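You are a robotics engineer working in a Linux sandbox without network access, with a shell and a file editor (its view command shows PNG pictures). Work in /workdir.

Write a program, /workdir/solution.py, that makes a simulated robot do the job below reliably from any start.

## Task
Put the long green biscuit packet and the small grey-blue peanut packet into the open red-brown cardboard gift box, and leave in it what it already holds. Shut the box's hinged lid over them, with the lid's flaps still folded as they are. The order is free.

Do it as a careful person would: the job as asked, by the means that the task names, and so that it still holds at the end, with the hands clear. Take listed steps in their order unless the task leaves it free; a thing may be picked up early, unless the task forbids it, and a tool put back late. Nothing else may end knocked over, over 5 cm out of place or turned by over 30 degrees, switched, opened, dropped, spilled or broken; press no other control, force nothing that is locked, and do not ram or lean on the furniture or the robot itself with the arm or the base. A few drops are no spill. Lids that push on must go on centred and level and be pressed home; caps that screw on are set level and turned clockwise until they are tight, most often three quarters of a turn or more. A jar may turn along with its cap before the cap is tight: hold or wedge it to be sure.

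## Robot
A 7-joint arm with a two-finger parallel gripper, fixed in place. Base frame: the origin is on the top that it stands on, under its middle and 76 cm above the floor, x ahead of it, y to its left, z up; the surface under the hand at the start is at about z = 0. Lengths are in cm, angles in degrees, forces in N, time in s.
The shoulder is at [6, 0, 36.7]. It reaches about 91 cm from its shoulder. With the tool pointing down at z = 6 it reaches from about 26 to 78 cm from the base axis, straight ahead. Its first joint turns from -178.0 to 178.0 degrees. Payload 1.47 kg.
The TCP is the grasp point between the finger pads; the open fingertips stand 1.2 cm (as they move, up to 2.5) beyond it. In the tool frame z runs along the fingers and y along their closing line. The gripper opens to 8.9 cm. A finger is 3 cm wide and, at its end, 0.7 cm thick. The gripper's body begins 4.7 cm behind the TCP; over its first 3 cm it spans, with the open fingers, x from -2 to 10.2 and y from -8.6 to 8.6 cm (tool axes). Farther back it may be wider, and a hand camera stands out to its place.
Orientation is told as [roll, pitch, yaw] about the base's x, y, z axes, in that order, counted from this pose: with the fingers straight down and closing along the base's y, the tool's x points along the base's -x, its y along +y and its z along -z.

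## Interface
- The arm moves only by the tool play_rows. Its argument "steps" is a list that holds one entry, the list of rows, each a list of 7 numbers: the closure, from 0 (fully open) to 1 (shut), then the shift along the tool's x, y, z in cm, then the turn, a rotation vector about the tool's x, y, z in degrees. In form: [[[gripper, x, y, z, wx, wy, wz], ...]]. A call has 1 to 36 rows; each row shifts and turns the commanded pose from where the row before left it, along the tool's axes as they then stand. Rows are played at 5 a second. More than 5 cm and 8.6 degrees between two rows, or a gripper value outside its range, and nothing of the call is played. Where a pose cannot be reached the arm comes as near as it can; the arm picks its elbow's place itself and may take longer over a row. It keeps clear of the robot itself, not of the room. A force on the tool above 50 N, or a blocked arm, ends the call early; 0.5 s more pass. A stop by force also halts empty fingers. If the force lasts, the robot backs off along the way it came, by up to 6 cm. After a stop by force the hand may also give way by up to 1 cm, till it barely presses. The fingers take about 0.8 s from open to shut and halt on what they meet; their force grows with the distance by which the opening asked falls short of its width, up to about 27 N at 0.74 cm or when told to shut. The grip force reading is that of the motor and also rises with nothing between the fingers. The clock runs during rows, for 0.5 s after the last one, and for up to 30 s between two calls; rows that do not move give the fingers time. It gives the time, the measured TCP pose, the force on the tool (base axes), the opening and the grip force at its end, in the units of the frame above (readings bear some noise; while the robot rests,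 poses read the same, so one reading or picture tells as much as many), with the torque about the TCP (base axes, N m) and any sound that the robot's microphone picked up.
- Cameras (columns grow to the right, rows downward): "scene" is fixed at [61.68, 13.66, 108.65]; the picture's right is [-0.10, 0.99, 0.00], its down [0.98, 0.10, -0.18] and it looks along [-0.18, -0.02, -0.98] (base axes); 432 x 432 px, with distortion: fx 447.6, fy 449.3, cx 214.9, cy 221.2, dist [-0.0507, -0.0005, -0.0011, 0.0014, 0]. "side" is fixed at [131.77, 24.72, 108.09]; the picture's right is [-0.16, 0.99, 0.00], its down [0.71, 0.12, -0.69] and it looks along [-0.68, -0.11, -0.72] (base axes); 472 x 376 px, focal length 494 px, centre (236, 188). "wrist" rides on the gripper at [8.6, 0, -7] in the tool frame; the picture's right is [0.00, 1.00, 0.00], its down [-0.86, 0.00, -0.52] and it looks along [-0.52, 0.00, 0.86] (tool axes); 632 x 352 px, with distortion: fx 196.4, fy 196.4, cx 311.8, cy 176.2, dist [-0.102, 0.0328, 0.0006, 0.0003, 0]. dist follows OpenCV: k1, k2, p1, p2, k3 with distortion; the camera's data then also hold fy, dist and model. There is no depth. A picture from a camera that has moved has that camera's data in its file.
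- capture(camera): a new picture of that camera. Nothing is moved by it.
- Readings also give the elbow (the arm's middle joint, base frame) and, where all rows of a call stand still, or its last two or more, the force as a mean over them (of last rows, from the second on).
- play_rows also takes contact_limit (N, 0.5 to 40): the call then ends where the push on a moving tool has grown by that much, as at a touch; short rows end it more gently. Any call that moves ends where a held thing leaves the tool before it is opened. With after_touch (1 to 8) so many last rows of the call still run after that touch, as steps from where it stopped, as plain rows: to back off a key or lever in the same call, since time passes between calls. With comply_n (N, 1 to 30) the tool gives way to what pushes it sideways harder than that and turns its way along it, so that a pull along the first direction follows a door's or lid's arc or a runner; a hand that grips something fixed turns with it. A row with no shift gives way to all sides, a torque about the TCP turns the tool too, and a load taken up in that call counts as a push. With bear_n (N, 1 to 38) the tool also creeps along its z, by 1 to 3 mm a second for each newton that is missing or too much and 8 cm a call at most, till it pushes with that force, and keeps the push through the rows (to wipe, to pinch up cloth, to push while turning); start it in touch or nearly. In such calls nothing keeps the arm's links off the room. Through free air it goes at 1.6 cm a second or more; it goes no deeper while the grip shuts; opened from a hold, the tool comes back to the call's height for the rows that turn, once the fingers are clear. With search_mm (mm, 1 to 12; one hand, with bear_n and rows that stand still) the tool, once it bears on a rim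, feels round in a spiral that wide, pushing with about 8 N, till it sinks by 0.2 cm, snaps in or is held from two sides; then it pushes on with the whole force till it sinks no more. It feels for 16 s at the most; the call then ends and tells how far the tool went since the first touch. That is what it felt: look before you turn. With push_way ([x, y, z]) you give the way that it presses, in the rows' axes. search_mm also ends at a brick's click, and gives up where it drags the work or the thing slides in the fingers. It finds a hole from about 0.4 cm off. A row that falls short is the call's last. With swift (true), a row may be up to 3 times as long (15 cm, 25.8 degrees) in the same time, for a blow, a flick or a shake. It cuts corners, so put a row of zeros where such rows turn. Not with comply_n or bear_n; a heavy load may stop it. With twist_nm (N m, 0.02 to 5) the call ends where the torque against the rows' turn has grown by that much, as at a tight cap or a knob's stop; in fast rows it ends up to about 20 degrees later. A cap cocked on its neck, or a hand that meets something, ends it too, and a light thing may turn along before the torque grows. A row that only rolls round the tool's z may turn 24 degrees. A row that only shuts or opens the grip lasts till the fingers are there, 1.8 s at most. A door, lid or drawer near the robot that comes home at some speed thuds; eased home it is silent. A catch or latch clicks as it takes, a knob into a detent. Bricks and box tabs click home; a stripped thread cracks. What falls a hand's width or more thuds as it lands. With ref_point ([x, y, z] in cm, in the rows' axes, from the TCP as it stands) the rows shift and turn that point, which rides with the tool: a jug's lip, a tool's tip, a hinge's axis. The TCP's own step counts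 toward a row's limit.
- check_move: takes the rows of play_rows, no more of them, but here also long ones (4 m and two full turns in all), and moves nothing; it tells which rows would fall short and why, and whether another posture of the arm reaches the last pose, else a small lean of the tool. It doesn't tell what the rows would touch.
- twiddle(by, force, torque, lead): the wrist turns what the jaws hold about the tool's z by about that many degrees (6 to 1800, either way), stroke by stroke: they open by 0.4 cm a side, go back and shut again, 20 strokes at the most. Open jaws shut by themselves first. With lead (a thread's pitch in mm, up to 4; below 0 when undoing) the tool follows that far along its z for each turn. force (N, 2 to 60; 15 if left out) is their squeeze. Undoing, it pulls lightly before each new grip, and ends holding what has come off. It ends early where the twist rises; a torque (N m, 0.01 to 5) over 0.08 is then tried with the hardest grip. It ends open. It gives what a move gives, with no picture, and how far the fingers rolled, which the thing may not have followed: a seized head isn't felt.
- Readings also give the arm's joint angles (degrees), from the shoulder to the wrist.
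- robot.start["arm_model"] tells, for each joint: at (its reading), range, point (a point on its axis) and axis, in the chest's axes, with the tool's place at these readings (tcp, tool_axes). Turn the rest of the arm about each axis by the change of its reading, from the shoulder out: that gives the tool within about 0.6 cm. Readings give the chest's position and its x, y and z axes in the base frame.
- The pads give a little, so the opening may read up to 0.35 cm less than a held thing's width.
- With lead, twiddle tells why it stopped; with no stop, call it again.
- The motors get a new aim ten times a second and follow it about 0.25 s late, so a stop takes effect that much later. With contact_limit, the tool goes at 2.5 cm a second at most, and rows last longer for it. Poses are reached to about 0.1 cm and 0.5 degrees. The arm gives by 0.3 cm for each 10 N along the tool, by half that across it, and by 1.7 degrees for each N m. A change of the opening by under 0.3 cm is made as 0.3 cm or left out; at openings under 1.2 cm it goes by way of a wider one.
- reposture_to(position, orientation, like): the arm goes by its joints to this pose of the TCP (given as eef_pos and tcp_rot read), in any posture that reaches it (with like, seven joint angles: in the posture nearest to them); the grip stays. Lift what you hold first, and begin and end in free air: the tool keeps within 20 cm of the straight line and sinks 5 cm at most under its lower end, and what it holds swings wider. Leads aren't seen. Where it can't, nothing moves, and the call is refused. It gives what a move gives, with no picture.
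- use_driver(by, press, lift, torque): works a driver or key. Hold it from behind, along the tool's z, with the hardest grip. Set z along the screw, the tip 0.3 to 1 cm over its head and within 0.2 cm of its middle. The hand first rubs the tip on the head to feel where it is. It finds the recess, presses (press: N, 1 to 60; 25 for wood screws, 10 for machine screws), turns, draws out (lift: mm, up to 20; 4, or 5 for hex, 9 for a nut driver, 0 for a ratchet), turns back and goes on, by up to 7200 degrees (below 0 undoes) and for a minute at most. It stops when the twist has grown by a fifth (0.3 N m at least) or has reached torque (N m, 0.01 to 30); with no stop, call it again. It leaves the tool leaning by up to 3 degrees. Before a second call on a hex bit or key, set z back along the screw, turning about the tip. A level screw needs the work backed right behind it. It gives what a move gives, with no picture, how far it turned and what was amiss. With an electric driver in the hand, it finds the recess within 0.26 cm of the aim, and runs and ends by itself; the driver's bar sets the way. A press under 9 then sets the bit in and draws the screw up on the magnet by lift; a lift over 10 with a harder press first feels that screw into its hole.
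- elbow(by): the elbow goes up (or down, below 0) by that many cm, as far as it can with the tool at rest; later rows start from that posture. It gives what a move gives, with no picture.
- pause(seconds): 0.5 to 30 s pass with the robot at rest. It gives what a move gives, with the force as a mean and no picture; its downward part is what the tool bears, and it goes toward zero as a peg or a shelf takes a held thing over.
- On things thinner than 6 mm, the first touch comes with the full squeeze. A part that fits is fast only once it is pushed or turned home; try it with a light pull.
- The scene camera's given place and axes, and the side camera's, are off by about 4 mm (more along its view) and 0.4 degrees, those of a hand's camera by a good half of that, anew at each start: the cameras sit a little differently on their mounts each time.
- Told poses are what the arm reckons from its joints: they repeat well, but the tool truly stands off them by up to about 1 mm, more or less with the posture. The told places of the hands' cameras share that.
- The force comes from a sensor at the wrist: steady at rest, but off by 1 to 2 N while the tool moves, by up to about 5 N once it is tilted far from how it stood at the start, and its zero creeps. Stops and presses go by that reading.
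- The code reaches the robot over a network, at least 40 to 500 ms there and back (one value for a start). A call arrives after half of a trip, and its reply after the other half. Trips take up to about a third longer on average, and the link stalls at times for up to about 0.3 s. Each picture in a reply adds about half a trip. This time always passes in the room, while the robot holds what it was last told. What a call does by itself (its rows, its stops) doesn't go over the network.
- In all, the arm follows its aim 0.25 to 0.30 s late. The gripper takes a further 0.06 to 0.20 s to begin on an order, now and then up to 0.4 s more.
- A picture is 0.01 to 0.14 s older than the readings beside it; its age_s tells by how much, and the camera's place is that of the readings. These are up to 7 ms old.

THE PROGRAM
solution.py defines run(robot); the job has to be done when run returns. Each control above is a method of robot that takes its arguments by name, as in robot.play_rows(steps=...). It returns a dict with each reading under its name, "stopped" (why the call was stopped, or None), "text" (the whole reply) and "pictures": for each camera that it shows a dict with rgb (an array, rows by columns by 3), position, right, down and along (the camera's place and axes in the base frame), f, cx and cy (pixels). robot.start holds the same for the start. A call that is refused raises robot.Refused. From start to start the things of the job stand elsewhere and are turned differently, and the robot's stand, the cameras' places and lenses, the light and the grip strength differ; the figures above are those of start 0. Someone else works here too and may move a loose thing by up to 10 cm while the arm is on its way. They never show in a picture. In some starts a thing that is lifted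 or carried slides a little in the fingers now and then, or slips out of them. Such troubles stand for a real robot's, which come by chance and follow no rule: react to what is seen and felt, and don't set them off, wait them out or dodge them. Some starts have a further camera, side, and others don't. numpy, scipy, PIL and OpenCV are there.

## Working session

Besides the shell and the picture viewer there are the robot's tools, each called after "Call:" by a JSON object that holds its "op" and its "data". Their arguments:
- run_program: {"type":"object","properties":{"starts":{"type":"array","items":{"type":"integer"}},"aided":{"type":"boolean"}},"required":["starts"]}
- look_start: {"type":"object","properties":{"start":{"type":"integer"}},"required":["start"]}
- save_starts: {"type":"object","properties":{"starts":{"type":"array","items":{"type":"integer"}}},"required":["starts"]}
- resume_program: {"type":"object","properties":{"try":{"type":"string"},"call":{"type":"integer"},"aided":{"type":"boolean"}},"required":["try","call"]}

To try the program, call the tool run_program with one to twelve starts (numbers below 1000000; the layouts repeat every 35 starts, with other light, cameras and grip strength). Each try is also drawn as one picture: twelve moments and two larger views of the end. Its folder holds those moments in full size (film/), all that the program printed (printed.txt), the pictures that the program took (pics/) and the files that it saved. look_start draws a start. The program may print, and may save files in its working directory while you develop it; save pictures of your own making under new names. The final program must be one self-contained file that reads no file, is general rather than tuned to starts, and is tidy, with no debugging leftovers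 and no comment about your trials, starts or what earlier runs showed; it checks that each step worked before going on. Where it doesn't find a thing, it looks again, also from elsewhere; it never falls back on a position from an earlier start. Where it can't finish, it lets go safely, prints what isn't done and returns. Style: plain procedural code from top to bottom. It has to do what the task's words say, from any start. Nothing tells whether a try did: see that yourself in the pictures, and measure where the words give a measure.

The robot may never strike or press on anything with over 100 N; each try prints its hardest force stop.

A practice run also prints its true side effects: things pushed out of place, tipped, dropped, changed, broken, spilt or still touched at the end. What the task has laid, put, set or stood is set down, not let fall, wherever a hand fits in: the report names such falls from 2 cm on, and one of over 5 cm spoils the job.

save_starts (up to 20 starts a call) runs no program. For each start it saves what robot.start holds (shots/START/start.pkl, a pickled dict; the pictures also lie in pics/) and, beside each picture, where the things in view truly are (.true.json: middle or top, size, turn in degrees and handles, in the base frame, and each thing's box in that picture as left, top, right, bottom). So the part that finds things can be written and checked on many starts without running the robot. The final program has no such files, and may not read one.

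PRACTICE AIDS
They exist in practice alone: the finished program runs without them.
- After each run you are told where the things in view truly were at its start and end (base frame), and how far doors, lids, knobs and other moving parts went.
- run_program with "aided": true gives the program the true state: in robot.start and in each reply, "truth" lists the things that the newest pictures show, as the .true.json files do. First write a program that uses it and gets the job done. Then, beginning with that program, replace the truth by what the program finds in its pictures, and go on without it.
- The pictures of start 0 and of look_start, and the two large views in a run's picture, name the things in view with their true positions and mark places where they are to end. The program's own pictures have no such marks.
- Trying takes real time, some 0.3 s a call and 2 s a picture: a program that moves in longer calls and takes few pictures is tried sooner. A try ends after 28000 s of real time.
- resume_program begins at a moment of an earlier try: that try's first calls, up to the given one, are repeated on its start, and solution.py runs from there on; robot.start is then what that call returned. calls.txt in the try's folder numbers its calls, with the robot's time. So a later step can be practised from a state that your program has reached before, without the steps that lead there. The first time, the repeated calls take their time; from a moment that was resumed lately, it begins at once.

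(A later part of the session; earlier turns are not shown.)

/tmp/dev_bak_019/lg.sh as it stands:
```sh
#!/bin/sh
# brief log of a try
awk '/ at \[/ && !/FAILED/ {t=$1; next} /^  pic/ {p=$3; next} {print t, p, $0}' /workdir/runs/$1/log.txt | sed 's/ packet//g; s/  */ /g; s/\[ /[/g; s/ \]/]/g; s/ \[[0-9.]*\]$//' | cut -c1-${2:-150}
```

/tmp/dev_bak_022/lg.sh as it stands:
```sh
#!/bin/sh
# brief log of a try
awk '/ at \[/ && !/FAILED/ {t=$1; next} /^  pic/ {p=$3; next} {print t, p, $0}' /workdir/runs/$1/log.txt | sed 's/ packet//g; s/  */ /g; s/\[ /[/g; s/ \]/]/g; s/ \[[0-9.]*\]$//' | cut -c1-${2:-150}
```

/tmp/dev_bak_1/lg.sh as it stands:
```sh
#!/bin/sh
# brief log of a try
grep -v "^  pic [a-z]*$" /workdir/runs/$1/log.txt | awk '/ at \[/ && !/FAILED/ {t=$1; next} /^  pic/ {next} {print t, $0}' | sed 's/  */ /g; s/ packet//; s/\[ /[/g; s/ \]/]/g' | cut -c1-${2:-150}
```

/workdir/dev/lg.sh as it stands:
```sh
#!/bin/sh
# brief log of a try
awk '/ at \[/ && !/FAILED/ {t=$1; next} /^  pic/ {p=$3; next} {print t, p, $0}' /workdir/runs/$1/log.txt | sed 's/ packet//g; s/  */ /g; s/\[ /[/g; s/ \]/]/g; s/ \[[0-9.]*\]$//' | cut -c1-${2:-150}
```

Call:
{"op": "run_program", "data": {"starts": [213,217,219,224,227,229,230,231,233,234,236,237]}}

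```text
start 213: the program ran to its end; ended at 263 s after 99 calls; force stops 0; side effects: none; picture: runs/023_start213/film.png
truly, at the start (base frame, cm): biscuit packet middle [44.8, -50.5, 1.0], turned 43.0 degrees; gift box middle [38.3, -71.6, 3.2], turned -32.0 degrees; peanut packet middle [20.4, -11.8, 1.0], turned 151.0 degrees; box lid middle [42.3, -64.5, 13.0], turned to -10.1 degrees (shut 90.0, open -90.0); box tuck flap middle [42.3, -64.5, 19.6], turned to 102.0 degrees (shut 90.0, open 0.0); box left lid wing middle [33.9, -61.5, 13.0], turned to 88.0 degrees (shut 90.0, open 0.0); box right lid wing middle [48.6, -70.9, 13.0], turned to 88.0 degrees (shut 90.0, open 0.0)
truly, at the end (base frame, cm): biscuit packet middle [39.4, -73.9, 1.6]; gift box middle [38.3, -71.7, 3.2], turned -32.0 degrees; peanut packet middle [38.5, -72.6, 3.7]; box lid middle [38.0, -71.4, 6.5], turned to 90.0 degrees (shut 90.0, open -90.0); box left lid wing middle [30.9, -66.4, 4.5], turned to 88.0 degrees (shut 90.0, open 0.0); wafer bar middle [32.6, -68.0, 2.6], turned -33.0 degrees; box tuck flap middle [34.5, -76.9, 5.2], turned to 102.0 degrees (shut 90.0, open 0.0); box right lid wing middle [45.5, -75.7, 4.4], turned to 88.0 degrees (shut 90.0, open 0.0); handful of shredded paper middle [34.5, -69.3, 1.0], turned -33.0 degrees; upper blank front wall middle [26.3, -76.3, 0.2], turned to -0.0 degrees (shut 90.0, open 0.0); lower blank front wall middle [27.5, -77.2, 0.1], turned to -0.0 degrees (shut 90.0, open 0.0); upper blank left front tab middle [35.4, -83.8, 0.2], turned to 0.0 degrees (shut 90.0, open 0.0); lower blank right front tab middle [19.0, -69.0, 0.1], turned to 0.0 degrees (shut 90.0, open 0.0); lower blank left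 front tab middle [36.3, -84.9, 0.1], turned to 0.0 degrees (shut 90.0, open 0.0); upper blank right front tab middle [17.6, -68.5, 0.2], turned to 0.0 degrees (shut 90.0, open 0.0); flat box blank middle [19.8, -83.9, 0.2], turned 139.0 degrees
truly, parts that move: box lid turns from 90 (shut) to -90 (open) degrees: -10.1 at the start, -10.3 to 90 on the way, 90 at the end; box tuck flap turns from 90 (shut) to 0 (open) degrees: 102 at the start, 102 to 102 on the way, 102 at the end; box left lid wing turns from 90 (shut) to 0 (open) degrees: 88 at the start, 88 to 88 on the way, 88 at the end; box right lid wing turns from 90 (shut) to 0 (open) degrees: 88 at the start, 88 to 88 on the way, 88 at the end; upper blank front wall turns from 90 (shut) to 0 (open) degrees: 0.1 at the start, -0.1 to 0.1 on the way, -0 at the end; lower blank front wall turns from 90 (shut) to 0 (open) degrees: -0 at the start, -0.1 to -0 on the way, -0 at the end; lower blank right front tab turns from 90 (shut) to 0 (open) degrees: 0 at the start, 0 to 0 on the way, 0 at the end; upper blank right front tab turns from 90 (shut) to 0 (open) degrees: -0 at the start, -0 to 0.1 on the way, 0 at the end
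reposture refused 99.9 [ 21.63 -17.1   28.  ]
drag peanut packet 158.9 True
reposture refused 158.9 [ 26.63 -17.76  28.  ]
Done: both packets are in the box and its lid is shut.
cpu 139

start 217: the program ran to its end; ended at 260 s after 94 calls; force stops 0; side effects: none; picture: runs/023_start217/film.png
truly, at the start (base frame, cm): biscuit packet middle [63.4, 58.1, 1.0], turned -68.0 degrees; gift box middle [47.6, 31.8, 3.2], turned 60.0 degrees; peanut packet middle [28.4, 25.2, 1.0], turned -94.0 degrees; box lid middle [40.4, 35.5, 13.0], turned to -10.0 degrees (shut 90.0, open -90.0); box tuck flap middle [40.5, 35.5, 19.7], turned to 102.0 degrees (shut 90.0, open 0.0); box left lid wing middle [37.9, 27.0, 13.0], turned to 88.0 degrees (shut 90.0, open 0.0); box right lid wing middle [46.6, 42.0, 13.0], turned to 88.0 degrees (shut 90.0, open 0.0)
truly, at the end (base frame, cm): biscuit packet middle [49.4, 34.4, 1.0]; gift box middle [47.7, 31.8, 3.2], turned 60.0 degrees; peanut packet middle [49.3, 33.1, 2.7]; box lid middle [47.4, 31.5, 6.4], turned to 90.0 degrees (shut 90.0, open -90.0); box right lid wing middle [51.4, 39.2, 4.4], turned to 88.0 degrees (shut 90.0, open 0.0); box left lid wing middle [42.7, 24.2, 4.4], turned to 88.0 degrees (shut 90.0, open 0.0); box tuck flap middle [53.1, 28.2, 5.1], turned to 102.0 degrees (shut 90.0, open 0.0); wafer bar middle [44.3, 26.0, 2.5], turned 60.0 degrees; handful of shredded paper middle [45.5, 28.0, 0.9], turned 60.0 degrees; lower blank front wall middle [63.0, 13.3, 0.1], turned to 0.0 degrees (shut 90.0, open 0.0); upper blank front wall middle [62.2, 12.2, 0.2], turned to 0.0 degrees (shut 90.0, open 0.0); upper blank left front tab middle [69.6, 21.2, 0.2], turned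 to 0.0 degrees (shut 90.0, open 0.0); lower blank left front tab middle [70.7, 22.1, 0.1], turned to 0.0 degrees (shut 90.0, open 0.0); lower blank right front tab middle [54.9, 4.9, 0.1], turned to -0.0 degrees (shut 90.0, open 0.0); upper blank right front tab middle [54.3, 3.5, 0.2], turned to -0.0 degrees (shut 90.0, open 0.0)
truly, parts that move: box lid turns from 90 (shut) to -90 (open) degrees: -10 at the start, -10 to 90 on the way, 90 at the end; box tuck flap turns from 90 (shut) to 0 (open) degrees: 102 at the start, 102 to 102 on the way, 102 at the end; box left lid wing turns from 90 (shut) to 0 (open) degrees: 88 at the start, 88 to 88 on the way, 88 at the end; box right lid wing turns from 90 (shut) to 0 (open) degrees: 88 at the start, 88 to 88 on the way, 88 at the end; lower blank front wall turns from 90 (shut) to 0 (open) degrees: 0 at the start, 0 to 0 on the way, 0 at the end; upper blank front wall turns from 90 (shut) to 0 (open) degrees: 0 at the start, 0 to 0 on the way, 0 at the end; upper blank left front tab turns from 90 (shut) to 0 (open) degrees: 0 at the start, 0 to 0 on the way, 0 at the end; lower blank right front tab turns from 90 (shut) to 0 (open) degrees: -0 at the start, -0 to -0 on the way, -0 at the end
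drag biscuit packet 87.8 True
Done: both packets are in the box and its lid is shut.
cpu 102

start 219: the program ran to its end; ended at 227 s after 106 calls; force stops 0; side effects: none; picture: runs/023_start219/film.png
truly, at the start (base frame, cm): biscuit packet middle [80.2, 9.2, 1.0], turned -136.0 degrees; gift box middle [45.9, -12.8, 3.2], turned 76.0 degrees; peanut packet middle [22.3, -7.1, 1.0], turned -24.0 degrees; box lid middle [37.9, -11.3, 13.0], turned to -10.0 degrees (shut 90.0, open -90.0); box tuck flap middle [38.1, -11.3, 19.7], turned to 102.0 degrees (shut 90.0, open 0.0); box left lid wing middle [37.9, -20.2, 13.0], turned to 88.0 degrees (shut 90.0, open 0.0); box right lid wing middle [42.0, -3.3, 13.0], turned to 88.0 degrees (shut 90.0, open 0.0); wafer bar middle [44.3, -19.3, 2.5], turned 76.0 degrees; handful of shredded paper middle [44.8, -17.1, 0.9], turned 76.0 degrees; gift with a red bow middle [20.7, -31.0, 10.0], turned -179.0 degrees; upper blank right front tab middle [50.9, -36.0, 0.2], turned to -0.0 degrees (shut 90.0, open 0.0); lower blank right front tab middle [52.3, -35.4, 0.1], turned to -0.0 degrees (shut 90.0, open 0.0); maroon gift middle [20.9, -31.1, 3.2], turned 179.0 degrees
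truly, at the end (base frame, cm): biscuit packet middle [46.7, -9.6, 1.0]; gift box middle [45.9, -12.8, 3.2], turned 76.0 degrees; peanut packet middle [47.1, -9.6, 2.9]; box lid middle [45.7, -13.2, 6.4], turned to 90.0 degrees (shut 90.0, open -90.0); box right lid wing middle [47.4, -4.7, 4.4], turned to 88.0 degrees (shut 90.0, open 0.0); box tuck flap middle [52.1, -14.8, 5.1], turned to 102.0 degrees (shut 90.0, open 0.0); box left lid wing middle [43.3, -21.5, 4.4], turned to 88.0 degrees (shut 90.0, open 0.0); wafer bar middle [44.3, -19.3, 2.5], turned 76.0 degrees; handful of shredded paper middle [44.9, -17.1, 0.9], turned 76.0 degrees; gift with a red bow middle [20.7, -31.0, 10.0], turned -179.0 degrees; lower blank right front tab middle [52.3, -35.4, 0.1], turned to -0.0 degrees (shut 90.0, open 0.0); upper blank right front tab middle [50.9, -36.0, 0.2], turned to -0.0 degrees (shut 90.0, open 0.0); maroon gift middle [20.9, -31.1, 3.2], turned 179.0 degrees; upper blank front wall middle [62.6, -35.4, 0.2], turned to 0.0 degrees (shut 90.0, open 0.0); lower blank front wall middle [64.0, -35.2, 0.1], turned to 0.0 degrees (shut 90.0, open 0.0)
truly, parts that move: box lid turns from 90 (shut) to -90 (open) degrees: -10 at the start, -10 to 90 on the way, 90 at the end; box tuck flap turns from 90 (shut) to 0 (open) degrees: 102 at the start, 102 to 102 on the way, 102 at the end; box left lid wing turns from 90 (shut) to 0 (open) degrees: 88 at the start, 88 to 88 on the way, 88 at the end; box right lid wing turns from 90 (shut) to 0 (open) degrees: 88 at the start, 88 to 88 on the way, 88 at the end; upper blank right front tab turns from 90 (shut) to 0 (open) degrees: -0 at the start, -0 to -0 on the way, -0 at the end; lower blank right front tab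 turns from 90 (shut) to 0 (open) degrees: -0 at the start, -0 to -0 on the way, -0 at the end; upper blank front wall turns from 90 (shut) to 0 (open) degrees: 0 at the start, 0 to 0 on the way, 0 at the end; lower blank front wall turns from 90 (shut) to 0 (open) degrees: 0 at the start, 0 to 0 on the way, 0 at the end
reposture refused 90.1 [ 26.15 -11.25  28.  ]
failed move 123.7 stopped in row 10: the force on the tool changed by as much as was ask
drag peanut packet 131.3 True
reposture refused 131.3 [28.8  -6.18 28.  ]
Done: both packets are in the box and its lid is shut.
cpu 92

start 224: the program ran to its end; ended at 250 s after 93 calls; force stops 0; side effects: none; picture: runs/023_start224/film.png
truly, at the start (base frame, cm): biscuit packet middle [58.5, 59.6, 1.0], turned -24.0 degrees; gift box middle [58.9, 29.8, 3.2], turned -63.0 degrees; peanut packet middle [23.1, 26.8, 1.0], turned -101.0 degrees; box lid middle [65.9, 33.8, 13.0], turned to -10.0 degrees (shut 90.0, open -90.0); gift with a red bow middle [43.6, -0.2, 10.0], turned -134.0 degrees; maroon gift middle [43.8, -0.1, 3.2], turned -135.0 degrees; gift with a pink bow middle [57.1, -14.0, 10.0], turned -136.0 degrees; box right lid wing middle [68.0, 25.1, 13.0], turned to 88.0 degrees (shut 90.0, open 0.0); gift with a pink knot middle [57.2, -13.8, 3.2], turned -134.0 degrees; box tuck flap middle [65.8, 33.7, 19.7], turned to 102.0 degrees (shut 90.0, open 0.0); tape roll middle [71.5, -6.5, 7.8], turned to -0.0 degrees (shut 0.0, open 360.0); tape dispenser middle [69.2, -3.5, 4.5], turned -142.0 degrees; upper blank right front tab middle [68.5, 17.6, 0.2], turned to -0.0 degrees (shut 90.0, open 0.0)
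truly, at the end (base frame, cm): biscuit packet middle [60.7, 26.8, 1.0]; gift box middle [58.9, 29.8, 3.2], turned -63.0 degrees; box lid middle [58.8, 30.2, 6.4], turned to 90.0 degrees (shut 90.0, open -90.0); box tuck flap middle [52.9, 27.2, 5.1], turned to 102.0 degrees (shut 90.0, open 0.0); box left lid wing middle [55.2, 38.1, 4.4], turned to 88.0 degrees (shut 90.0, open 0.0); wafer bar middle [55.8, 35.8, 2.5], turned -63.0 degrees; handful of shredded paper middle [56.9, 33.7, 0.9], turned -63.0 degrees; box right lid wing middle [63.0, 22.6, 4.4], turned to 88.0 degrees (shut 90.0, open 0.0); lower blank right front tab middle [69.0, 19.0, 0.1], turned to -0.0 degrees (shut 90.0, open 0.0); upper blank right front tab middle [68.5, 17.6, 0.2], turned to -0.0 degrees (shut 90.0, open 0.0); upper blank front wall middle [76.3, 26.3, 0.2], turned to 0.0 degrees (shut 90.0, open 0.0); lower blank front wall middle [77.2, 27.5, 0.1], turned to 0.0 degrees (shut 90.0, open 0.0); gift with a red bow middle [43.6, -0.2, 10.0], turned -134.0 degrees; upper blank left front tab middle [83.8, 35.4, 0.2], turned to 0.0 degrees (shut 90.0, open 0.0); lower blank left front tab middle [84.9, 36.3, 0.1], turned to 0.0 degrees (shut 90.0, open 0.0); lower blank right wall middle [76.4, 12.0, 0.1], turned to 0.0 degrees (shut 90.0, open 0.0)
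truly, parts that move: box lid turns from 90 (shut) to -90 (open) degrees: -10 at the start, -10 to 90 on the way, 90 at the end; box right lid wing turns from 90 (shut) to 0 (open) degrees: 88 at the start, 88 to 88 on the way, 88 at the end; box tuck flap turns from 90 (shut) to 0 (open) degrees: 102 at the start, 102 to 102 on the way, 102 at the end; tape roll turns from 0 (shut) to 360 (open) degrees: -0 at the start, -0 to -0 on the way, -0 at the end; upper blank right front tab turns from 90 (shut) to 0 (open) degrees: -0 at the start, -0 to -0 on the way, -0 at the end; box left lid wing turns from 90 (shut) to 0 (open) degrees: 88 at the start, 88 to 88 on the way, 88 at the end; lower blank right front tab turns from 90 (shut) to 0 (open) degrees: -0 at the start, -0 to -0 on the way, -0 at the end; upper blank front wall turns from 90 (shut) to 0 (open) degrees: 0 at the start, 0 to 0 on the way, 0 at the end
drag biscuit packet 86.8 True
Done: both packets are in the box and its lid is shut.
cpu 105

start 227: the program ran to its end; ended at 262 s after 94 calls; force stops 0; side effects: none; picture: runs/023_start227/film.png
truly, at the start (base frame, cm): biscuit packet middle [34.3, 26.5, 1.0], turned -44.0 degrees; gift box middle [48.8, 22.0, 3.2], turned 37.0 degrees; peanut packet middle [26.5, 16.8, 1.0], turned -40.0 degrees; box lid middle [43.6, 28.2, 13.0], turned to -10.0 degrees (shut 90.0, open -90.0); box tuck flap middle [43.6, 28.1, 19.7], turned to 102.0 degrees (shut 90.0, open 0.0); box left lid wing middle [37.9, 21.3, 13.0], turned to 88.0 degrees (shut 90.0, open 0.0); wafer bar middle [43.4, 17.9, 2.5], turned 37.0 degrees; box right lid wing middle [51.7, 31.8, 13.0], turned to 88.0 degrees (shut 90.0, open 0.0);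 gift with a red bow middle [29.5, -14.3, 10.0], turned -134.0 degrees; handful of shredded paper middle [45.2, 19.3, 0.9], turned 37.0 degrees; upper blank right front tab middle [54.3, 3.5, 0.2], turned to -0.0 degrees (shut 90.0, open 0.0); lower blank right front tab middle [54.9, 4.9, 0.1], turned to -0.0 degrees (shut 90.0, open 0.0); maroon gift middle [29.7, -14.3, 3.2], turned -135.0 degrees; upper blank front wall middle [62.2, 12.2, 0.2], turned to 0.0 degrees (shut 90.0, open 0.0); lower blank front wall middle [63.0, 13.3, 0.1], turned to 0.0 degrees (shut 90.0, open 0.0); upper blank right wall middle [61.9, -3.3, 0.2], turned to 0.0 degrees (shut 90.0, open 0.0)
truly, at the end (base frame, cm): biscuit packet middle [51.3, 23.9, 1.0]; gift box middle [48.8, 22.0, 3.2], turned 37.0 degrees; peanut packet middle [50.4, 22.6, 2.6]; box lid middle [48.4, 21.8, 6.4], turned to 90.0 degrees (shut 90.0, open -90.0); box left lid wing middle [41.2, 16.9, 4.4], turned to 88.0 degrees (shut 90.0, open 0.0); box tuck flap middle [52.3, 16.6, 5.1], turned to 102.0 degrees (shut 90.0, open 0.0); box right lid wing middle [55.1, 27.3, 4.4], turned to 88.0 degrees (shut 90.0, open 0.0); wafer bar middle [43.4, 17.9, 2.5], turned 37.0 degrees; handful of shredded paper middle [45.3, 19.3, 0.9], turned 37.0 degrees; upper blank front wall middle [62.2, 12.2, 0.2], turned to 0.0 degrees (shut 90.0, open 0.0); lower blank front wall middle [63.0, 13.3, 0.1], turned to 0.0 degrees (shut 90.0, open 0.0); lower blank right front tab middle [54.9, 4.9, 0.1], turned to -0.0 degrees (shut 90.0, open 0.0); upper blank right front tab middle [54.3, 3.5, 0.2], turned to -0.0 degrees (shut 90.0, open 0.0); upper blank left front tab middle [69.6, 21.2, 0.2], turned to 0.0 degrees (shut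 90.0, open 0.0); lower blank left front tab middle [70.7, 22.1, 0.1], turned to 0.0 degrees (shut 90.0, open 0.0); flat box blank middle [69.7, 5.7, 0.2], turned -131.0 degrees
truly, parts that move: box lid turns from 90 (shut) to -90 (open) degrees: -10 at the start, -10 to 90 on the way, 90 at the end; box tuck flap turns from 90 (shut) to 0 (open) degrees: 102 at the start, 102 to 102 on the way, 102 at the end; box left lid wing turns from 90 (shut) to 0 (open) degrees: 88 at the start, 88 to 88 on the way, 88 at the end; box right lid wing turns from 90 (shut) to 0 (open) degrees: 88 at the start, 88 to 88 on the way, 88 at the end; upper blank right front tab turns from 90 (shut) to 0 (open) degrees: -0 at the start, -0 to -0 on the way, -0 at the end; lower blank right front tab turns from 90 (shut) to 0 (open) degrees: -0 at the start, -0 to -0 on the way, -0 at the end; upper blank front wall turns from 90 (shut) to 0 (open) degrees: 0 at the start, 0 to 0 on the way, 0 at the end; lower blank front wall turns from 90 (shut) to 0 (open) degrees: 0 at the start, 0 to 0 on the way, 0 at the end
drag biscuit packet 88.2 True
Done: both packets are in the box and its lid is shut.
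cpu 100

start 229: the program ran to its end; ended at 240 s after 99 calls; force stops 0; side effects: none; picture: runs/023_start229/film.png
truly, at the start (base frame, cm): biscuit packet middle [27.4, -41.5, 1.0], turned -20.0 degrees; gift box middle [32.2, -63.0, 3.2], turned -132.0 degrees; peanut packet middle [7.5, -20.5, 1.0], turned -94.0 degrees; box lid middle [38.4, -68.2, 13.0], turned to -10.0 degrees (shut 90.0, open -90.0)
truly, at the end (base frame, cm): biscuit packet middle [29.8, -65.7, 1.0]; gift box middle [32.2, -63.0, 3.2], turned -132.0 degrees; peanut packet middle [32.4, -65.0, 2.6]; box lid middle [32.5, -62.8, 6.4], turned to 90.0 degrees (shut 90.0, open -90.0); box left lid wing middle [38.6, -56.6, 4.4], turned to 88.0 degrees (shut 90.0, open 0.0); box tuck flap middle [27.7, -58.4, 5.1], turned to 102.0 degrees (shut 90.0, open 0.0); wafer bar middle [36.7, -58.0, 2.5], turned -132.0 degrees; handful of shredded paper middle [35.2, -59.7, 0.9], turned -132.0 degrees; box right lid wing middle [27.0, -69.5, 4.4], turned to 88.0 degrees (shut 90.0, open 0.0); upper blank left front tab middle [21.2, -69.6, 0.2], turned to 0.0 degrees (shut 90.0, open 0.0); lower blank left front tab middle [22.1, -70.8, 0.1], turned to 0.0 degrees (shut 90.0, open 0.0); lower blank front wall middle [13.3, -63.0, 0.1], turned to 0.0 degrees (shut 90.0, open 0.0); upper blank front wall middle [12.2, -62.2, 0.2], turned to 0.0 degrees (shut 90.0, open 0.0); upper blank left wall middle [14.7, -77.5, 0.2], turned to 0.0 degrees (shut 90.0, open 0.0); lower blank left wall middle [15.3, -78.4, 0.1], turned to 0.0 degrees (shut 90.0, open 0.0); lower blank right front tab middle [4.9, -54.9, 0.1], turned to -0.0 degrees (shut 90.0, open 0.0)
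truly, parts that move: box lid turns from 90 (shut) to -90 (open) degrees: -10 at the start, -10 to 90 on the way, 90 at the end; box tuck flap turns from 90 (shut) to 0 (open) degrees: 102 at the start, 102 to 102 on the way, 102 at the end; box right lid wing turns from 90 (shut) to 0 (open) degrees: 88 at the start, 88 to 88 on the way, 88 at the end; box left lid wing turns from 90 (shut) to 0 (open) degrees: 88 at the start, 88 to 88 on the way, 88 at the end; upper blank left front tab turns from 90 (shut) to 0 (open) degrees: 0 at the start, 0 to 0 on the way, 0 at the end; lower blank left front tab turns from 90 (shut) to 0 (open) degrees: 0 at the start, 0 to 0 on the way, 0 at the end; lower blank front wall turns from 90 (shut) to 0 (open) degrees: 0 at the start, 0 to 0 on the way, 0 at the end; upper blank front wall turns from 90 (shut) to 0 (open) degrees: 0 at the start, 0 to 0 on the way, 0 at the end
drag peanut packet 148.4 True
reposture refused 148.4 [  7.48 -27.74  28.  ]
reposture refused 155.1 [  9.55 -26.92  28.  ]
Done: both packets are in the box and its lid is shut.
cpu 103

start 230: the program ran to its end; ended at 259 s after 102 calls; force stops 0; side effects: none; picture: runs/023_start230/film.png
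truly, at the start (base frame, cm): biscuit packet middle [48.7, -42.5, 1.0], turned -170.0 degrees; gift box middle [9.1, -40.5, 3.2], turned 162.0 degrees; peanut packet middle [11.1, -17.7, 1.0], turned -96.0 degrees; box lid middle [7.0, -48.3, 13.0], turned to -10.0 degrees (shut 90.0, open -90.0); box tuck flap middle [7.0, -48.2, 19.7], turned to 102.0 degrees (shut 90.0, open 0.0); box right lid wing middle [-0.7, -43.6, 13.0], turned to 88.0 degrees (shut 90.0, open 0.0); gift with a red bow middle [-14.4, -29.5, 10.0], turned 136.0 degrees; gift with a pink bow middle [-28.1, -43.0, 10.0], turned 134.0 degrees; box left lid wing middle [15.9, -49.0, 13.0], turned to 88.0 degrees (shut 90.0, open 0.0); maroon gift middle [-14.3, -29.7, 3.2], turned 134.0 degrees; tape roll middle [-20.6, -57.4, 7.8], turned to -0.0 degrees (shut 0.0, open 360.0); tape dispenser middle [-17.6, -55.1, 4.5], turned 127.0 degrees; gift with a pink knot middle [-27.9, -43.1, 3.2], turned 135.0 degrees
truly, at the end (base frame, cm): biscuit packet middle [5.9, -39.4, 1.0]; gift box middle [9.1, -40.5, 3.2], turned 162.0 degrees; peanut packet middle [7.8, -38.2, 2.6]; box lid middle [9.4, -40.7, 6.4], turned to 90.0 degrees (shut 90.0, open -90.0); box tuck flap middle [11.5, -34.4, 5.1], turned to 102.0 degrees (shut 90.0, open 0.0); box left lid wing middle [17.6, -43.7, 4.4], turned to 88.0 degrees (shut 90.0, open 0.0); wafer bar middle [15.5, -42.5, 2.5], turned 162.0 degrees; box right lid wing middle [1.1, -38.3, 4.4], turned to 88.0 degrees (shut 90.0, open 0.0); handful of shredded paper middle [13.3, -41.8, 0.9], turned 162.0 degrees; lower blank right front tab middle [4.9, -54.9, 0.1], turned to -0.0 degrees (shut 90.0, open 0.0); upper blank right front tab middle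 [3.5, -54.3, 0.2], turned to -0.0 degrees (shut 90.0, open 0.0); gift with a red bow middle [-14.4, -29.5, 10.0], turned 136.0 degrees; upper blank front wall middle [12.2, -62.2, 0.2], turned to 0.0 degrees (shut 90.0, open 0.0); lower blank front wall middle [13.3, -63.0, 0.1], turned to 0.0 degrees (shut 90.0, open 0.0); maroon gift middle [-14.3, -29.7, 3.2], turned 134.0 degrees; lower blank right wall middle [-2.2, -62.3, 0.1], turned to 0.0 degrees (shut 90.0, open 0.0)
truly, parts that move: box lid turns from 90 (shut) to -90 (open) degrees: -10 at the start, -10 to 90 on the way, 90 at the end; box tuck flap turns from 90 (shut) to 0 (open) degrees: 102 at the start, 102 to 102 on the way, 102 at the end; box right lid wing turns from 90 (shut) to 0 (open) degrees: 88 at the start, 88 to 88 on the way, 88 at the end; box left lid wing turns from 90 (shut) to 0 (open) degrees: 88 at the start, 88 to 88 on the way, 88 at the end; tape roll turns from 0 (shut) to 360 (open) degrees: -0 at the start, -0 to -0 on the way, -0 at the end; upper blank right front tab turns from 90 (shut) to 0 (open) degrees: -0 at the start, -0 to -0 on the way, -0 at the end; lower blank right front tab turns from 90 (shut) to 0 (open) degrees: -0 at the start, -0 to -0 on the way, -0 at the end; upper blank right wall turns from 90 (shut) to 0 (open) degrees: 0 at the start, 0 to 0 on the way, 0 at the end
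reposture refused 97.3 [  9.39 -22.97  28.  ]
drag peanut packet 160.4 True
reposture refused 160.4 [ 14.37 -25.75  28.  ]
reposture refused 170.8 [ 14.04 -24.51  28.  ]
Done: both packets are in the box and its lid is shut.
cpu 102

start 231: the program ran to its end; ended at 290 s after 103 calls; force stops 0; side effects: none; picture: runs/023_start231/film.png
truly, at the start (base frame, cm): biscuit packet middle [66.7, 55.2, 1.0], turned 94.0 degrees; gift box middle [58.9, 36.3, 3.2], turned 33.0 degrees; peanut packet middle [25.2, 16.2, 1.0], turned -77.0 degrees; box lid middle [54.2, 42.9, 13.0], turned to -10.0 degrees (shut 90.0, open -90.0); box left lid wing middle [48.0, 36.4, 13.0], turned to 88.0 degrees (shut 90.0, open 0.0); box tuck flap middle [54.2, 42.8, 19.7], turned to 102.0 degrees (shut 90.0, open 0.0)
truly, at the end (base frame, cm): biscuit packet middle [62.1, 37.5, 1.0]; gift box middle [58.9, 36.3, 3.2], turned 33.0 degrees; peanut packet middle [60.2, 38.5, 2.4]; box lid middle [58.5, 36.2, 6.4], turned to 90.0 degrees (shut 90.0, open -90.0); box left lid wing middle [51.0, 31.8, 4.4], turned to 88.0 degrees (shut 90.0, open 0.0); box tuck flap middle [62.1, 30.6, 5.1], turned to 102.0 degrees (shut 90.0, open 0.0); box right lid wing middle [65.6, 41.2, 4.4], turned to 88.0 degrees (shut 90.0, open 0.0); wafer bar middle [53.2, 32.6, 2.5], turned 33.0 degrees; handful of shredded paper middle [55.2, 33.9, 0.9], turned 33.0 degrees; gift with a red bow middle [50.7, 6.9, 10.0], turned -134.0 degrees; lower blank right front tab middle [76.1, 26.1, 0.1], turned to -0.0 degrees (shut 90.0, open 0.0); upper blank right front tab middle [75.5, 24.7, 0.2], turned to -0.0 degrees (shut 90.0, open 0.0); upper blank front wall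 middle [83.4, 33.4, 0.2], turned to 0.0 degrees (shut 90.0, open 0.0); maroon gift middle [50.9, 6.9, 3.2], turned -135.0 degrees; lower blank front wall middle [84.2, 34.5, 0.1], turned to 0.0 degrees (shut 90.0, open 0.0)
truly, parts that move: box lid turns from 90 (shut) to -90 (open) degrees: -10 at the start, -10 to 90 on the way, 90 at the end; box left lid wing turns from 90 (shut) to 0 (open) degrees: 88 at the start, 88 to 88 on the way, 88 at the end; box tuck flap turns from 90 (shut) to 0 (open) degrees: 102 at the start, 102 to 102 on the way, 102 at the end; box right lid wing turns from 90 (shut) to 0 (open) degrees: 88 at the start, 88 to 88 on the way, 88 at the end; upper blank right front tab turns from 90 (shut) to 0 (open) degrees: -0 at the start, -0 to -0 on the way, -0 at the end; lower blank right front tab turns from 90 (shut) to 0 (open) degrees: -0 at the start, -0 to -0 on the way, -0 at the end; upper blank front wall turns from 90 (shut) to 0 (open) degrees: 0 at the start, 0 to 0 on the way, 0 at the end; lower blank front wall turns from 90 (shut) to 0 (open) degrees: 0 at the start, 0 to 0 on the way, 0 at the end
drag biscuit packet 76.7 True
failed move 126.1 stopped in row 16: the force on the tool changed by as much as was ask
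drag biscuit packet 136.6 True
Done: both packets are in the box and its lid is shut.
cpu 142

start 233: the program ran to its end; ended at 311 s after 99 calls; force stops 0; side effects: biscuits was dropped, not set down; biscuit packet was let fall 11 cm into its place; picture: runs/023_start233/film.png
truly, at the start (base frame, cm): biscuit packet middle [85.4, -1.1, 1.0], turned -159.0 degrees; gift box middle [80.7, -19.5, 3.2], turned -89.0 degrees; peanut packet middle [33.8, -4.8, 1.0], turned 151.0 degrees; box lid middle [88.8, -19.0, 13.0], turned to -10.0 degrees (shut 90.0, open -90.0)
truly, at the end (base frame, cm): biscuit packet middle [79.3, -22.9, 1.1]; gift box middle [80.7, -19.5, 3.2], turned -89.0 degrees; peanut packet middle [82.0, -21.1, 2.5]; box lid middle [80.8, -19.1, 6.4], turned to 90.0 degrees (shut 90.0, open -90.0); box tuck flap middle [74.2, -19.2, 5.1], turned to 102.0 degrees (shut 90.0, open 0.0); box left lid wing middle [81.0, -10.4, 4.4], turned to 88.0 degrees (shut 90.0, open 0.0); wafer bar middle [80.6, -12.8, 2.5], turned -89.0 degrees; handful of shredded paper middle [80.6, -15.1, 0.9], turned -89.0 degrees; box right lid wing middle [81.3, -27.8, 4.4], turned to 88.0 degrees (shut 90.0, open 0.0); lower blank front wall middle [74.0, -35.2, 0.1], turned to 0.0 degrees (shut 90.0, open 0.0); upper blank front wall middle [72.6, -35.4, 0.2], turned to 0.0 degrees (shut 90.0, open 0.0); upper blank left front tab middle [84.2, -34.3, 0.2], turned to 0.0 degrees (shut 90.0, open 0.0); lower blank left front tab middle [85.7, -34.4, 0.1], turned to 0.0 degrees (shut 90.0, open 0.0); lower blank right front tab middle [62.3, -35.4, 0.1], turned to -0.0 degrees (shut 90.0, open 0.0); upper blank right front tab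 middle [60.9, -36.0, 0.2], turned to -0.0 degrees (shut 90.0, open 0.0); flat box blank middle [73.3, -45.3, 0.2], turned -176.0 degrees
truly, parts that move: box lid turns from 90 (shut) to -90 (open) degrees: -10 at the start, -10 to 90 on the way, 90 at the end; box tuck flap turns from 90 (shut) to 0 (open) degrees: 102 at the start, 102 to 102 on the way, 102 at the end; box right lid wing turns from 90 (shut) to 0 (open) degrees: 88 at the start, 88 to 88 on the way, 88 at the end; box left lid wing turns from 90 (shut) to 0 (open) degrees: 88 at the start, 88 to 88 on the way, 88 at the end; lower blank front wall turns from 90 (shut) to 0 (open) degrees: 0 at the start, 0 to 0 on the way, 0 at the end; upper blank front wall turns from 90 (shut) to 0 (open) degrees: 0 at the start, 0 to 0 on the way, 0 at the end; upper blank left front tab turns from 90 (shut) to 0 (open) degrees: 0 at the start, 0 to 0 on the way, 0 at the end; lower blank left front tab turns from 90 (shut) to 0 (open) degrees: 0 at the start, 0 to 0 on the way, 0 at the end
failed move 85.5 stopped in row 11: the force on the tool changed by as much as was ask
drag biscuit packet 94.8 True
not held 188.3
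The biscuit packet slipped out of the fingers and fell into the box.
Done: both packets are in the box and its lid is shut.
cpu 137

start 234: the program ran to its end; ended at 266 s after 94 calls; force stops 0; side effects: none; picture: runs/023_start234/film.png
truly, at the start (base frame, cm): biscuit packet middle [57.0, 53.0, 1.0], turned -165.0 degrees; gift box middle [47.0, 30.7, 3.2], turned 51.0 degrees; peanut packet middle [18.0, 21.6, 1.0], turned 166.0 degrees; box lid middle [40.4, 35.4, 13.0], turned to -10.0 degrees (shut 90.0, open -90.0); box tuck flap middle [40.5, 35.3, 19.7], turned to 102.0 degrees (shut 90.0, open 0.0); box left lid wing middle [36.6, 27.4, 13.0], turned to 88.0 degrees (shut 90.0, open 0.0)
truly, at the end (base frame, cm): biscuit packet middle [48.8, 33.3, 1.0]; gift box middle [47.0, 30.7, 3.2], turned 51.0 degrees; peanut packet middle [48.6, 32.3, 2.8]; box lid middle [46.7, 30.4, 6.4], turned to 90.0 degrees (shut 90.0, open -90.0); box left lid wing middle [40.9, 23.9, 4.4], turned to 88.0 degrees (shut 90.0, open 0.0); box tuck flap middle [51.8, 26.3, 5.1], turned to 102.0 degrees (shut 90.0, open 0.0); box right lid wing middle [51.8, 37.4, 4.4], turned to 88.0 degrees (shut 90.0, open 0.0); wafer bar middle [42.8, 25.4, 2.5], turned 51.0 degrees; handful of shredded paper middle [44.2, 27.2, 0.9], turned 51.0 degrees; upper blank front wall middle [65.7, 15.7, 0.2], turned to 0.0 degrees (shut 90.0, open 0.0); lower blank right front tab middle [58.4, 8.4, 0.1], turned to -0.0 degrees (shut 90.0, open 0.0); upper blank right front tab middle [57.9, 7.0, 0.2], turned to -0.0 degrees (shut 90.0, open 0.0); upper blank left front tab middle [73.2, 24.7, 0.2], turned to 0.0 degrees (shut 90.0, open 0.0); lower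 blank left front tab middle [74.3, 25.7, 0.1], turned to 0.0 degrees (shut 90.0, open 0.0)
truly, parts that move: box lid turns from 90 (shut) to -90 (open) degrees: -10 at the start, -10 to 90 on the way, 90 at the end; box tuck flap turns from 90 (shut) to 0 (open) degrees: 102 at the start, 102 to 102 on the way, 102 at the end; box left lid wing turns from 90 (shut) to 0 (open) degrees: 88 at the start, 88 to 88 on the way, 88 at the end; box right lid wing turns from 90 (shut) to 0 (open) degrees: 88 at the start, 88 to 88 on the way, 88 at the end; lower blank right front tab turns from 90 (shut) to 0 (open) degrees: -0 at the start, -0 to -0 on the way, -0 at the end; upper blank front wall turns from 90 (shut) to 0 (open) degrees: 0 at the start, 0 to 0 on the way, 0 at the end; lower blank front wall turns from 90 (shut) to 0 (open) degrees: 0 at the start, 0 to 0 on the way, 0 at the end; upper blank right front tab turns from 90 (shut) to 0 (open) degrees: -0 at the start, -0 to -0 on the way, -0 at the end
failed move 158.9 stopped in row 10: the force on the tool changed by as much as was ask
drag peanut packet 165.7 True
Done: both packets are in the box and its lid is shut.
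cpu 98

start 236: the program ran to its end; ended at 234 s after 93 calls; force stops 0; side effects: none; picture: runs/023_start236/film.png
truly, at the start (base frame, cm): biscuit packet middle [88.4, 3.9, 1.0], turned 74.0 degrees; gift box middle [84.3, -17.4, 3.2], turned 172.0 degrees; peanut packet middle [35.2, 6.4, 1.0], turned 4.0 degrees; box lid middle [83.5, -25.4, 13.0], turned to -10.0 degrees (shut 90.0, open -90.0); gift with a red bow middle [40.7, -31.0, 10.0], turned -179.0 degrees; gift with a pink bow middle [40.5, -50.3, 10.0], turned 179.0 degrees; maroon gift middle [40.9, -31.1, 3.2], turned 179.0 degrees; gift with a pink knot middle [40.7, -50.2, 3.2], turned -180.0 degrees; tape roll middle [56.0, -55.2, 7.8], turned to -0.0 degrees (shut 0.0, open 360.0); tape dispenser middle [56.5, -51.4, 4.5], turned 172.0 degrees
truly, at the end (base frame, cm): biscuit packet middle [82.8, -16.1, 1.7]; gift box middle [84.3, -17.4, 3.2], turned 172.0 degrees; peanut packet middle [81.5, -18.3, 2.5]; box lid middle [84.7, -17.5, 6.4], turned to 90.0 degrees (shut 90.0, open -90.0); box tuck flap middle [85.6, -11.0, 5.1], turned to 102.0 degrees (shut 90.0, open 0.0); box right lid wing middle [76.0, -16.6, 4.4], turned to 88.0 degrees (shut 90.0, open 0.0); box left lid wing middle [93.2, -19.2, 4.4], turned to 88.0 degrees (shut 90.0, open 0.0); wafer bar middle [90.9, -18.3, 2.5], turned 172.0 degrees; handful of shredded paper middle [88.7, -18.0, 0.9], turned 172.0 degrees; upper blank front wall middle [82.6, -35.4, 0.2], turned to 0.0 degrees (shut 90.0, open 0.0); lower blank front wall middle [84.0, -35.2, 0.1], turned to 0.0 degrees (shut 90.0, open 0.0); lower blank right front tab middle [72.3, -35.4, 0.1], turned to -0.0 degrees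 (shut 90.0, open 0.0); upper blank right front tab middle [70.9, -36.0, 0.2], turned to -0.0 degrees (shut 90.0, open 0.0); upper blank left front tab middle [94.2, -34.3, 0.2], turned to 0.0 degrees (shut 90.0, open 0.0); lower blank left front tab middle [95.7, -34.4, 0.1], turned to 0.0 degrees (shut 90.0, open 0.0); flat box blank middle [83.3, -45.3, 0.2], turned -176.0 degrees
truly, parts that move: box lid turns from 90 (shut) to -90 (open) degrees: -10 at the start, -10 to 90 on the way, 90 at the end; tape roll turns from 0 (shut) to 360 (open) degrees: -0 at the start, -0 to -0 on the way, -0 at the end; box tuck flap turns from 90 (shut) to 0 (open) degrees: 102 at the start, 102 to 102 on the way, 102 at the end; box right lid wing turns from 90 (shut) to 0 (open) degrees: 88 at the start, 88 to 88 on the way, 88 at the end; box left lid wing turns from 90 (shut) to 0 (open) degrees: 88 at the start, 88 to 88 on the way, 88 at the end; upper blank front wall turns from 90 (shut) to 0 (open) degrees: 0 at the start, 0 to 0 on the way, 0 at the end; lower blank right front tab turns from 90 (shut) to 0 (open) degrees: -0 at the start, -0 to -0 on the way, -0 at the end; lower blank front wall turns from 90 (shut) to 0 (open) degrees: 0 at the start, 0 to 0 on the way, 0 at the end
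drag biscuit packet 81.3 True
Done: both packets are in the box and its lid is shut.
cpu 119

start 237: the program ran to its end; ended at 228 s after 93 calls; force stops 0; side effects: none; picture: runs/023_start237/film.png
truly, at the start (base frame, cm): biscuit packet middle [55.1, 62.9, 1.0], turned -31.0 degrees; gift box middle [52.5, 19.4, 3.2], turned -106.0 degrees; peanut packet middle [20.7, 26.4, 1.0], turned -141.0 degrees; box lid middle [60.4, 17.5, 13.0], turned to -10.0 degrees (shut 90.0, open -90.0); box right lid wing middle [55.9, 9.8, 13.0], turned to 88.0 degrees (shut 90.0, open 0.0); box tuck flap middle [60.2, 17.6, 19.7], turned to 102.0 degrees (shut 90.0, open 0.0); gift with a red bow middle [36.6, -7.3, 10.0], turned -134.0 degrees; gift with a pink bow middle [50.1, -21.1, 10.0], turned -136.0 degrees; maroon gift middle [36.8, -7.2, 3.2], turned -135.0 degrees; tape roll middle [64.5, -13.5, 7.8], turned to -0.0 degrees (shut 0.0, open 360.0); box left lid wing middle [60.9, 26.4, 13.0], turned to 88.0 degrees (shut 90.0, open 0.0); tape dispenser middle [62.2, -10.5, 4.5], turned -142.0 degrees; gift with a pink knot middle [50.1, -20.8, 3.2], turned -134.0 degrees; upper blank right front tab middle [61.4, 10.6, 0.2], turned to -0.0 degrees (shut 90.0, open 0.0); handful of shredded paper middle [53.7, 23.6, 0.9], turned -106.0 degrees; upper blank right wall middle [69.0, 3.7, 0.2], turned to 0.0 degrees (shut 90.0, open 0.0)
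truly, at the end (base frame, cm): biscuit packet middle [52.2, 16.0, 1.0]; gift box middle [52.5, 19.4, 3.2], turned -106.0 degrees; peanut packet middle [50.4, 17.7, 2.6]; box lid middle [52.7, 19.8, 6.4], turned to 90.0 degrees (shut 90.0, open -90.0); box tuck flap middle [46.4, 21.6, 5.1], turned to 102.0 degrees (shut 90.0, open 0.0); box left lid wing middle [55.5, 28.0, 4.4], turned to 88.0 degrees (shut 90.0, open 0.0); wafer bar middle [54.4, 25.9, 2.5], turned -106.0 degrees; box right lid wing middle [50.6, 11.3, 4.4], turned to 88.0 degrees (shut 90.0, open 0.0); handful of shredded paper middle [53.7, 23.7, 0.9], turned -106.0 degrees; upper blank right front tab middle [61.4, 10.6, 0.2], turned to -0.0 degrees (shut 90.0, open 0.0); upper blank front wall middle [69.3, 19.2, 0.2], turned to 0.0 degrees (shut 90.0, open 0.0); lower blank front wall middle [70.1, 20.4, 0.1], turned to 0.0 degrees (shut 90.0, open 0.0); gift with a red bow middle [36.6, -7.3, 10.0], turned -134.0 degrees; upper blank left front tab middle [76.7, 28.3, 0.2], turned to 0.0 degrees (shut 90.0, open 0.0); upper blank right wall middle [69.0, 3.7, 0.2], turned to 0.0 degrees (shut 90.0, open 0.0); lower blank left front tab middle [77.8, 29.2, 0.1], turned to 0.0 degrees (shut 90.0, open 0.0)
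truly, parts that move: box lid turns from 90 (shut) to -90 (open) degrees: -10 at the start, -10 to 90 on the way, 90 at the end; box right lid wing turns from 90 (shut) to 0 (open) degrees: 88 at the start, 88 to 88 on the way, 88 at the end; box tuck flap turns from 90 (shut) to 0 (open) degrees: 102 at the start, 102 to 102 on the way, 102 at the end; tape roll turns from 0 (shut) to 360 (open) degrees: -0 at the start, -0 to -0 on the way, -0 at the end; box left lid wing turns from 90 (shut) to 0 (open) degrees: 88 at the start, 88 to 88 on the way, 88 at the end; upper blank right front tab turns from 90 (shut) to 0 (open) degrees: -0 at the start, -0 to -0 on the way, -0 at the end; upper blank right wall turns from 90 (shut) to 0 (open) degrees: 0 at the start, 0 to 0 on the way, 0 at the end; upper blank front wall turns from 90 (shut) to 0 (open) degrees: 0 at the start, 0 to 0 on the way, 0 at the end
failed move 136.6 stopped in row 10: the force on the tool changed by as much as was ask
drag peanut packet 142.8 True
Done: both packets are in the box and its lid is shut.
cpu 91
```

```bash
cd /workdir/dev; ./lg.sh 023_start233 170 | head -60; awk '$1>140 && $1<200 || /^  pic/' ../runs/023_start233/log.txt | grep " at \[" | cut -c1-190 | head -40
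```

```text
 #2 find_boxes (100.00) -> (([80.9 -19.1 270. 100.] 0.67) ([80.9 -19.1 270. 100.] 0.67) ([80.9 -19.1 270. 100.] 0.66) ([80.9 -19.1 270. 100.] 0.66))
23.1 #6 mount_error ([80.9 -19.1 270. 100.]) -> [-0.1 0.34 0. 0. 0.25 -0.06]
23.1 #6 fit_box 4 ([80.97 -19.25 270.75 100.] 0.84) before 399/483 after 408
23.1 #6 fit_lid ([80.97 -19.25 270.75 100.] <22>) -> ([80.97 -19.25 270.75 100.] 0.84)
23.1 #6 fit_open_box ([80.9 -19.1 270. 100.]) -> ([80.97 -19.25 270.75 100.] 0.84)
23.1 #6 inspect_box ([80.9 -19.1 270. 100.]) -> ({} {} {} {})
23.1 #9 find_packets (biscuit) -> (([85. -1.8 200. 1.3] 0.71) ([46. -17.4 260. 1.3] 0.42) ([34. -4.8 320. 1.3] 0.33) ([38.2 -45. 320. 1.3] 0.33))
44.2 #11 fit_packet (biscuit [85. -1.8 200. 1.3] 14.00) -> ([85.55 -1.25 200. 1.3] 0.81)
44.2 #11 fit_packet (biscuit [85. -1.8 200. 1.3] 14.00) -> ([85.55 -1.1 202. 1.3] 0.81)
44.2 #11 right_colour (biscuit [85.55 -1.25 200. 1.3]) -> True
44.2 #11 plan_transfer (biscuit [85.55 -1.25 200. 1.3]) -> ([15.44 35.51 -6.05 0.7 2.56 0.02 2.91 95.61 32.73 1.65] 12.50)
44.2 #11 awkward 11.01
44.2 #11 plan_drag (biscuit [85.55 -1.25 200. 1.3]) -> ((([75.67 -0.59 28.] <3>) ([81.83 -0.91 11.09] <3>) ([83.66 -1. 6.09] <3>) ([84.75 -1.06 3.09] <3>)) 0.50 0.05)
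79.5 #12 fit_packet (biscuit [85.55 -1.25 200. 1.3] 3.00) -> ([85.5 -1.3 202. 1.3] 0.82)
79.5 #12 lies_at (biscuit [85.55 -1.25 200. 1.3]) -> True
82.4 #12 85.5 at [84.63, -1.04, 3.45] [19.5, 4.2, -104.9] gap 0.0 F [0.2, 0.0, 0.8] J [-1, 83, 1, 38, -3, 39, -74] FAILED [84.75 -1.06 3.09] stopped in row 11: the force 
94.8 #15 find_packets (biscuit) -> (([80.8 -1.2 200. 1.3] 0.75) ([34. -4.8 320. 1.3] 0.31) ([46. -18. 240. 1.3] 0.30) ([81.4 4.8 340. 1.3] 0.26))
103.3 #17 fit_packet (biscuit [80.8 -1.2 200. 1.3] 14.00) -> ([81.35 -0.4 192. 1.3] 0.79)
103.3 #17 fit_packet (biscuit [80.8 -1.2 200. 1.3] 14.00) -> ([81.35 -0.4 192. 1.3] 0.79)
103.3 #17 right_colour (biscuit [81.35 -0.4 192. 1.3]) -> True
103.3 #17 plan_transfer (biscuit [81.35 -0.4 192. 1.3]) -> ([11.04 19.73 -3.97 0.41 2.42 0. 2.91 95.9 30.54 -2.64] 3.16)
135.6 #18 fit_box 1 ([80.83 -19.33 270.05 100.] 0.24) before 27/40 after 29
135.6 #18 box_moved () -> False
138.8 #19 fit_packet (biscuit [81.35 -0.4 192. 1.3] 3.00) -> ([81.15 -0.2 190. 1.3] 0.85)
138.8 #19 lies_at (biscuit [81.35 -0.4 192. 1.3]) -> True
155.8 #21 held [-0.07 0.01 0.12] swing 0.2 q 0.97
158.9 #21 plan_place (biscuit <15>) -> ([3.76 -0.07 2.36 92.46 28.37 2.24] 0.97)
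158.9 #21 in_reach () -> True
171.1 #22 held [-0.03 0.01 0.14] swing 1.1 q 0.88
171.1 #23 fit_box 1 ([80.89 -19.32 271.55 100.] 0.37) before 43/51 after 45
171.1 #23 box_moved () -> False
175.5 #24 held [-0.22 0.05 0.22] swing 1.5 q 0.93
175.5 #24 plan_place (biscuit <15>) -> ([3.86 0.01 2.18 94.31 29.55 2.91] 0.73)
185.2 #24 in_reach () -> True
188.3 #25 held [0.71 -0.21 1.08] swing -3.8 q 0.15
188.3 #25 lay_in_box (biscuit) -> False
188.3 #25 in_reach () -> True
206.0 #26 fit_packet (biscuit [80.97 -19.25 270.75 100.] 6.00 -0.70) -> ([79.37 -23.1 282. 1.3] 0.67)
206.0 #26_in_box (biscuit) -> [3.83 -1.65 11.25 1.4]
206.0 #29 find_packets (peanut) -> (([33.4 -5.4 160. 1.3] 0.83) ([85. 0.6 220. 1.3] 0.57) ([59.8 -33. 160. 1.3] 0.50) ([22. -24. 80. 1.3] 0.47))
218.8 #31 fit_packet (peanut [33.4 -5.4 160. 1.3] 14.00) -> ([33.8 -5. 152. 1.3] 0.89)
218.8 #31 fit_packet (peanut [33.4 -5.4 160. 1.3] 14.00) -> ([33.8 -4.85 152. 1.3] 0.88)
218.8 #31 right_colour (peanut [33.8 -5. 152. 1.3]) -> True
218.8 #31 plan_transfer (peanut [33.8 -5. 152. 1.3]) -> ([180.39 -8.45 0.25 0.51 1.29 0.27 3.3 -87.69 -18.64 -2.16] 2.08)
230.6 #32 fit_packet (peanut [33.8 -5. 152. 1.3] 3.00) -> ([33.75 -5.35 154. 1.3] 0.83)
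230.6 #32 lies_at (peanut [33.8 -5. 152. 1.3]) -> True
242.8 #34 held [-0.06 0.03 0.05] swing 0.0 q 0.95
245.8 #34 plan_place (peanut <15>) -> ([1.78 0.69 3.25 204.28 -19.2 8.87] 1.51)
245.8 #34 in_reach () -> True
256.7 #35 held [-0.15 0.03 0.26] swing 0.1 q 0.67
256.7 #36 fit_box 1 ([81.05 -18.96 268.95 100.] 0.55) before 64/67 after 66
256.7 #36 box_moved () -> False
261.0 #37 held [-0.02 0.02 -0.01] swing 0.0 q 0.86
269.8 #37 lay_in_box (peanut) -> True
274.1 #38 fit_packet (peanut [80.97 -19.25 270.75 100.] 6.00 -0.70) -> ([82.72 -21.65 208. 1.3] 0.70)
274.1 #38_in_box (peanut) -> [2.42 1.72 -62.75 2.8]
274.1 #38 plan_lid () -> ([-6. 13. 177.14 -5.17 44.05] 1.81)
279.3 #39 fit_box 1 ([80.52 -19.09 268.15 100.] 0.45) before 43/62 after 54
279.3 #39 box_moved () -> False
310.5 #41 fit_lid ([80.97 -19.25 270.75 100.] <32>) -> ([80.82 -19.25 270.75 0.] 0.93)
    143.9 at [81.5, -0.65, 2.68] [-4.0, 19.8, 113.1] gap 7.28 F [0.3, -0.4, 0.1] J [7, 84, -11, 34, -8, 52, 78] 
    152.8 at [81.29, -0.45, 3.22] [-4.1, 19.9, 113.1] gap 3.08 F [0.2, 0.3, 0.8] J [8, 82, -12, 39, -8, 50, 78] 
    155.8 at [80.61, 0.53, 11.39] [-4.1, 19.9, 113.1] gap 3.08 F [0.5, 0.1, -0.3] J [11, 67, -12, 53, -9, 51, 78] 
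    158.9 at [79.24, 2.42, 28.06] [-4.1, 19.9, 113.1] gap 3.04 F [0.3, -0.2, 0.1] J [13, 53, -13, 51, -8, 67, 75] 
    171.1 at [80.62, -22.9, 28.05] [2.1, 28.5, -176.9] gap 3.04 F [0.0, -0.2, -0.3] J [-28, 49, 15, 64, -3, 40, -21] 
    175.5 at [80.62, -22.89, 8.58] [2.1, 28.5, -176.9] gap 3.04 F [0.3, 0.1, -0.1] J [-26, 68, 13, 64, -4, 22, -24] 
    185.2 at [80.68, -22.86, 28.03] [2.1, 28.5, -176.9] gap 3.04 F [0.2, 0.4, -0.4] J [-27, 49, 14, 64, -2, 40, -22] 
    188.3 at [80.7, -22.92, 28.05] [3.0, 29.3, -175.0] gap 3.04 F [0.0, 0.1, 0.2] J [-28, 49, 15, 65, -2, 39, -24] 
    193.7 at [79.27, 2.56, 28.08] [-3.9, 19.7, 113.0] gap 3.04 F [0.7, 0.3, 0.5] J [13, 53, -12, 50, -9, 68, 75] 
    196.4 at [80.92, 0.15, 8.18] [-3.9, 19.7, 113.0] gap 3.04 F [0.4, 0.3, 0.2] J [10, 72, -12, 48, -8, 51, 78] 
    199.7 at [81.28, -0.47, 3.21] [-3.9, 19.7, 113.0] gap 3.04 F [0.2, 0.3, 0.0] J [8, 82, -12, 38, -7, 51, 78] 
```

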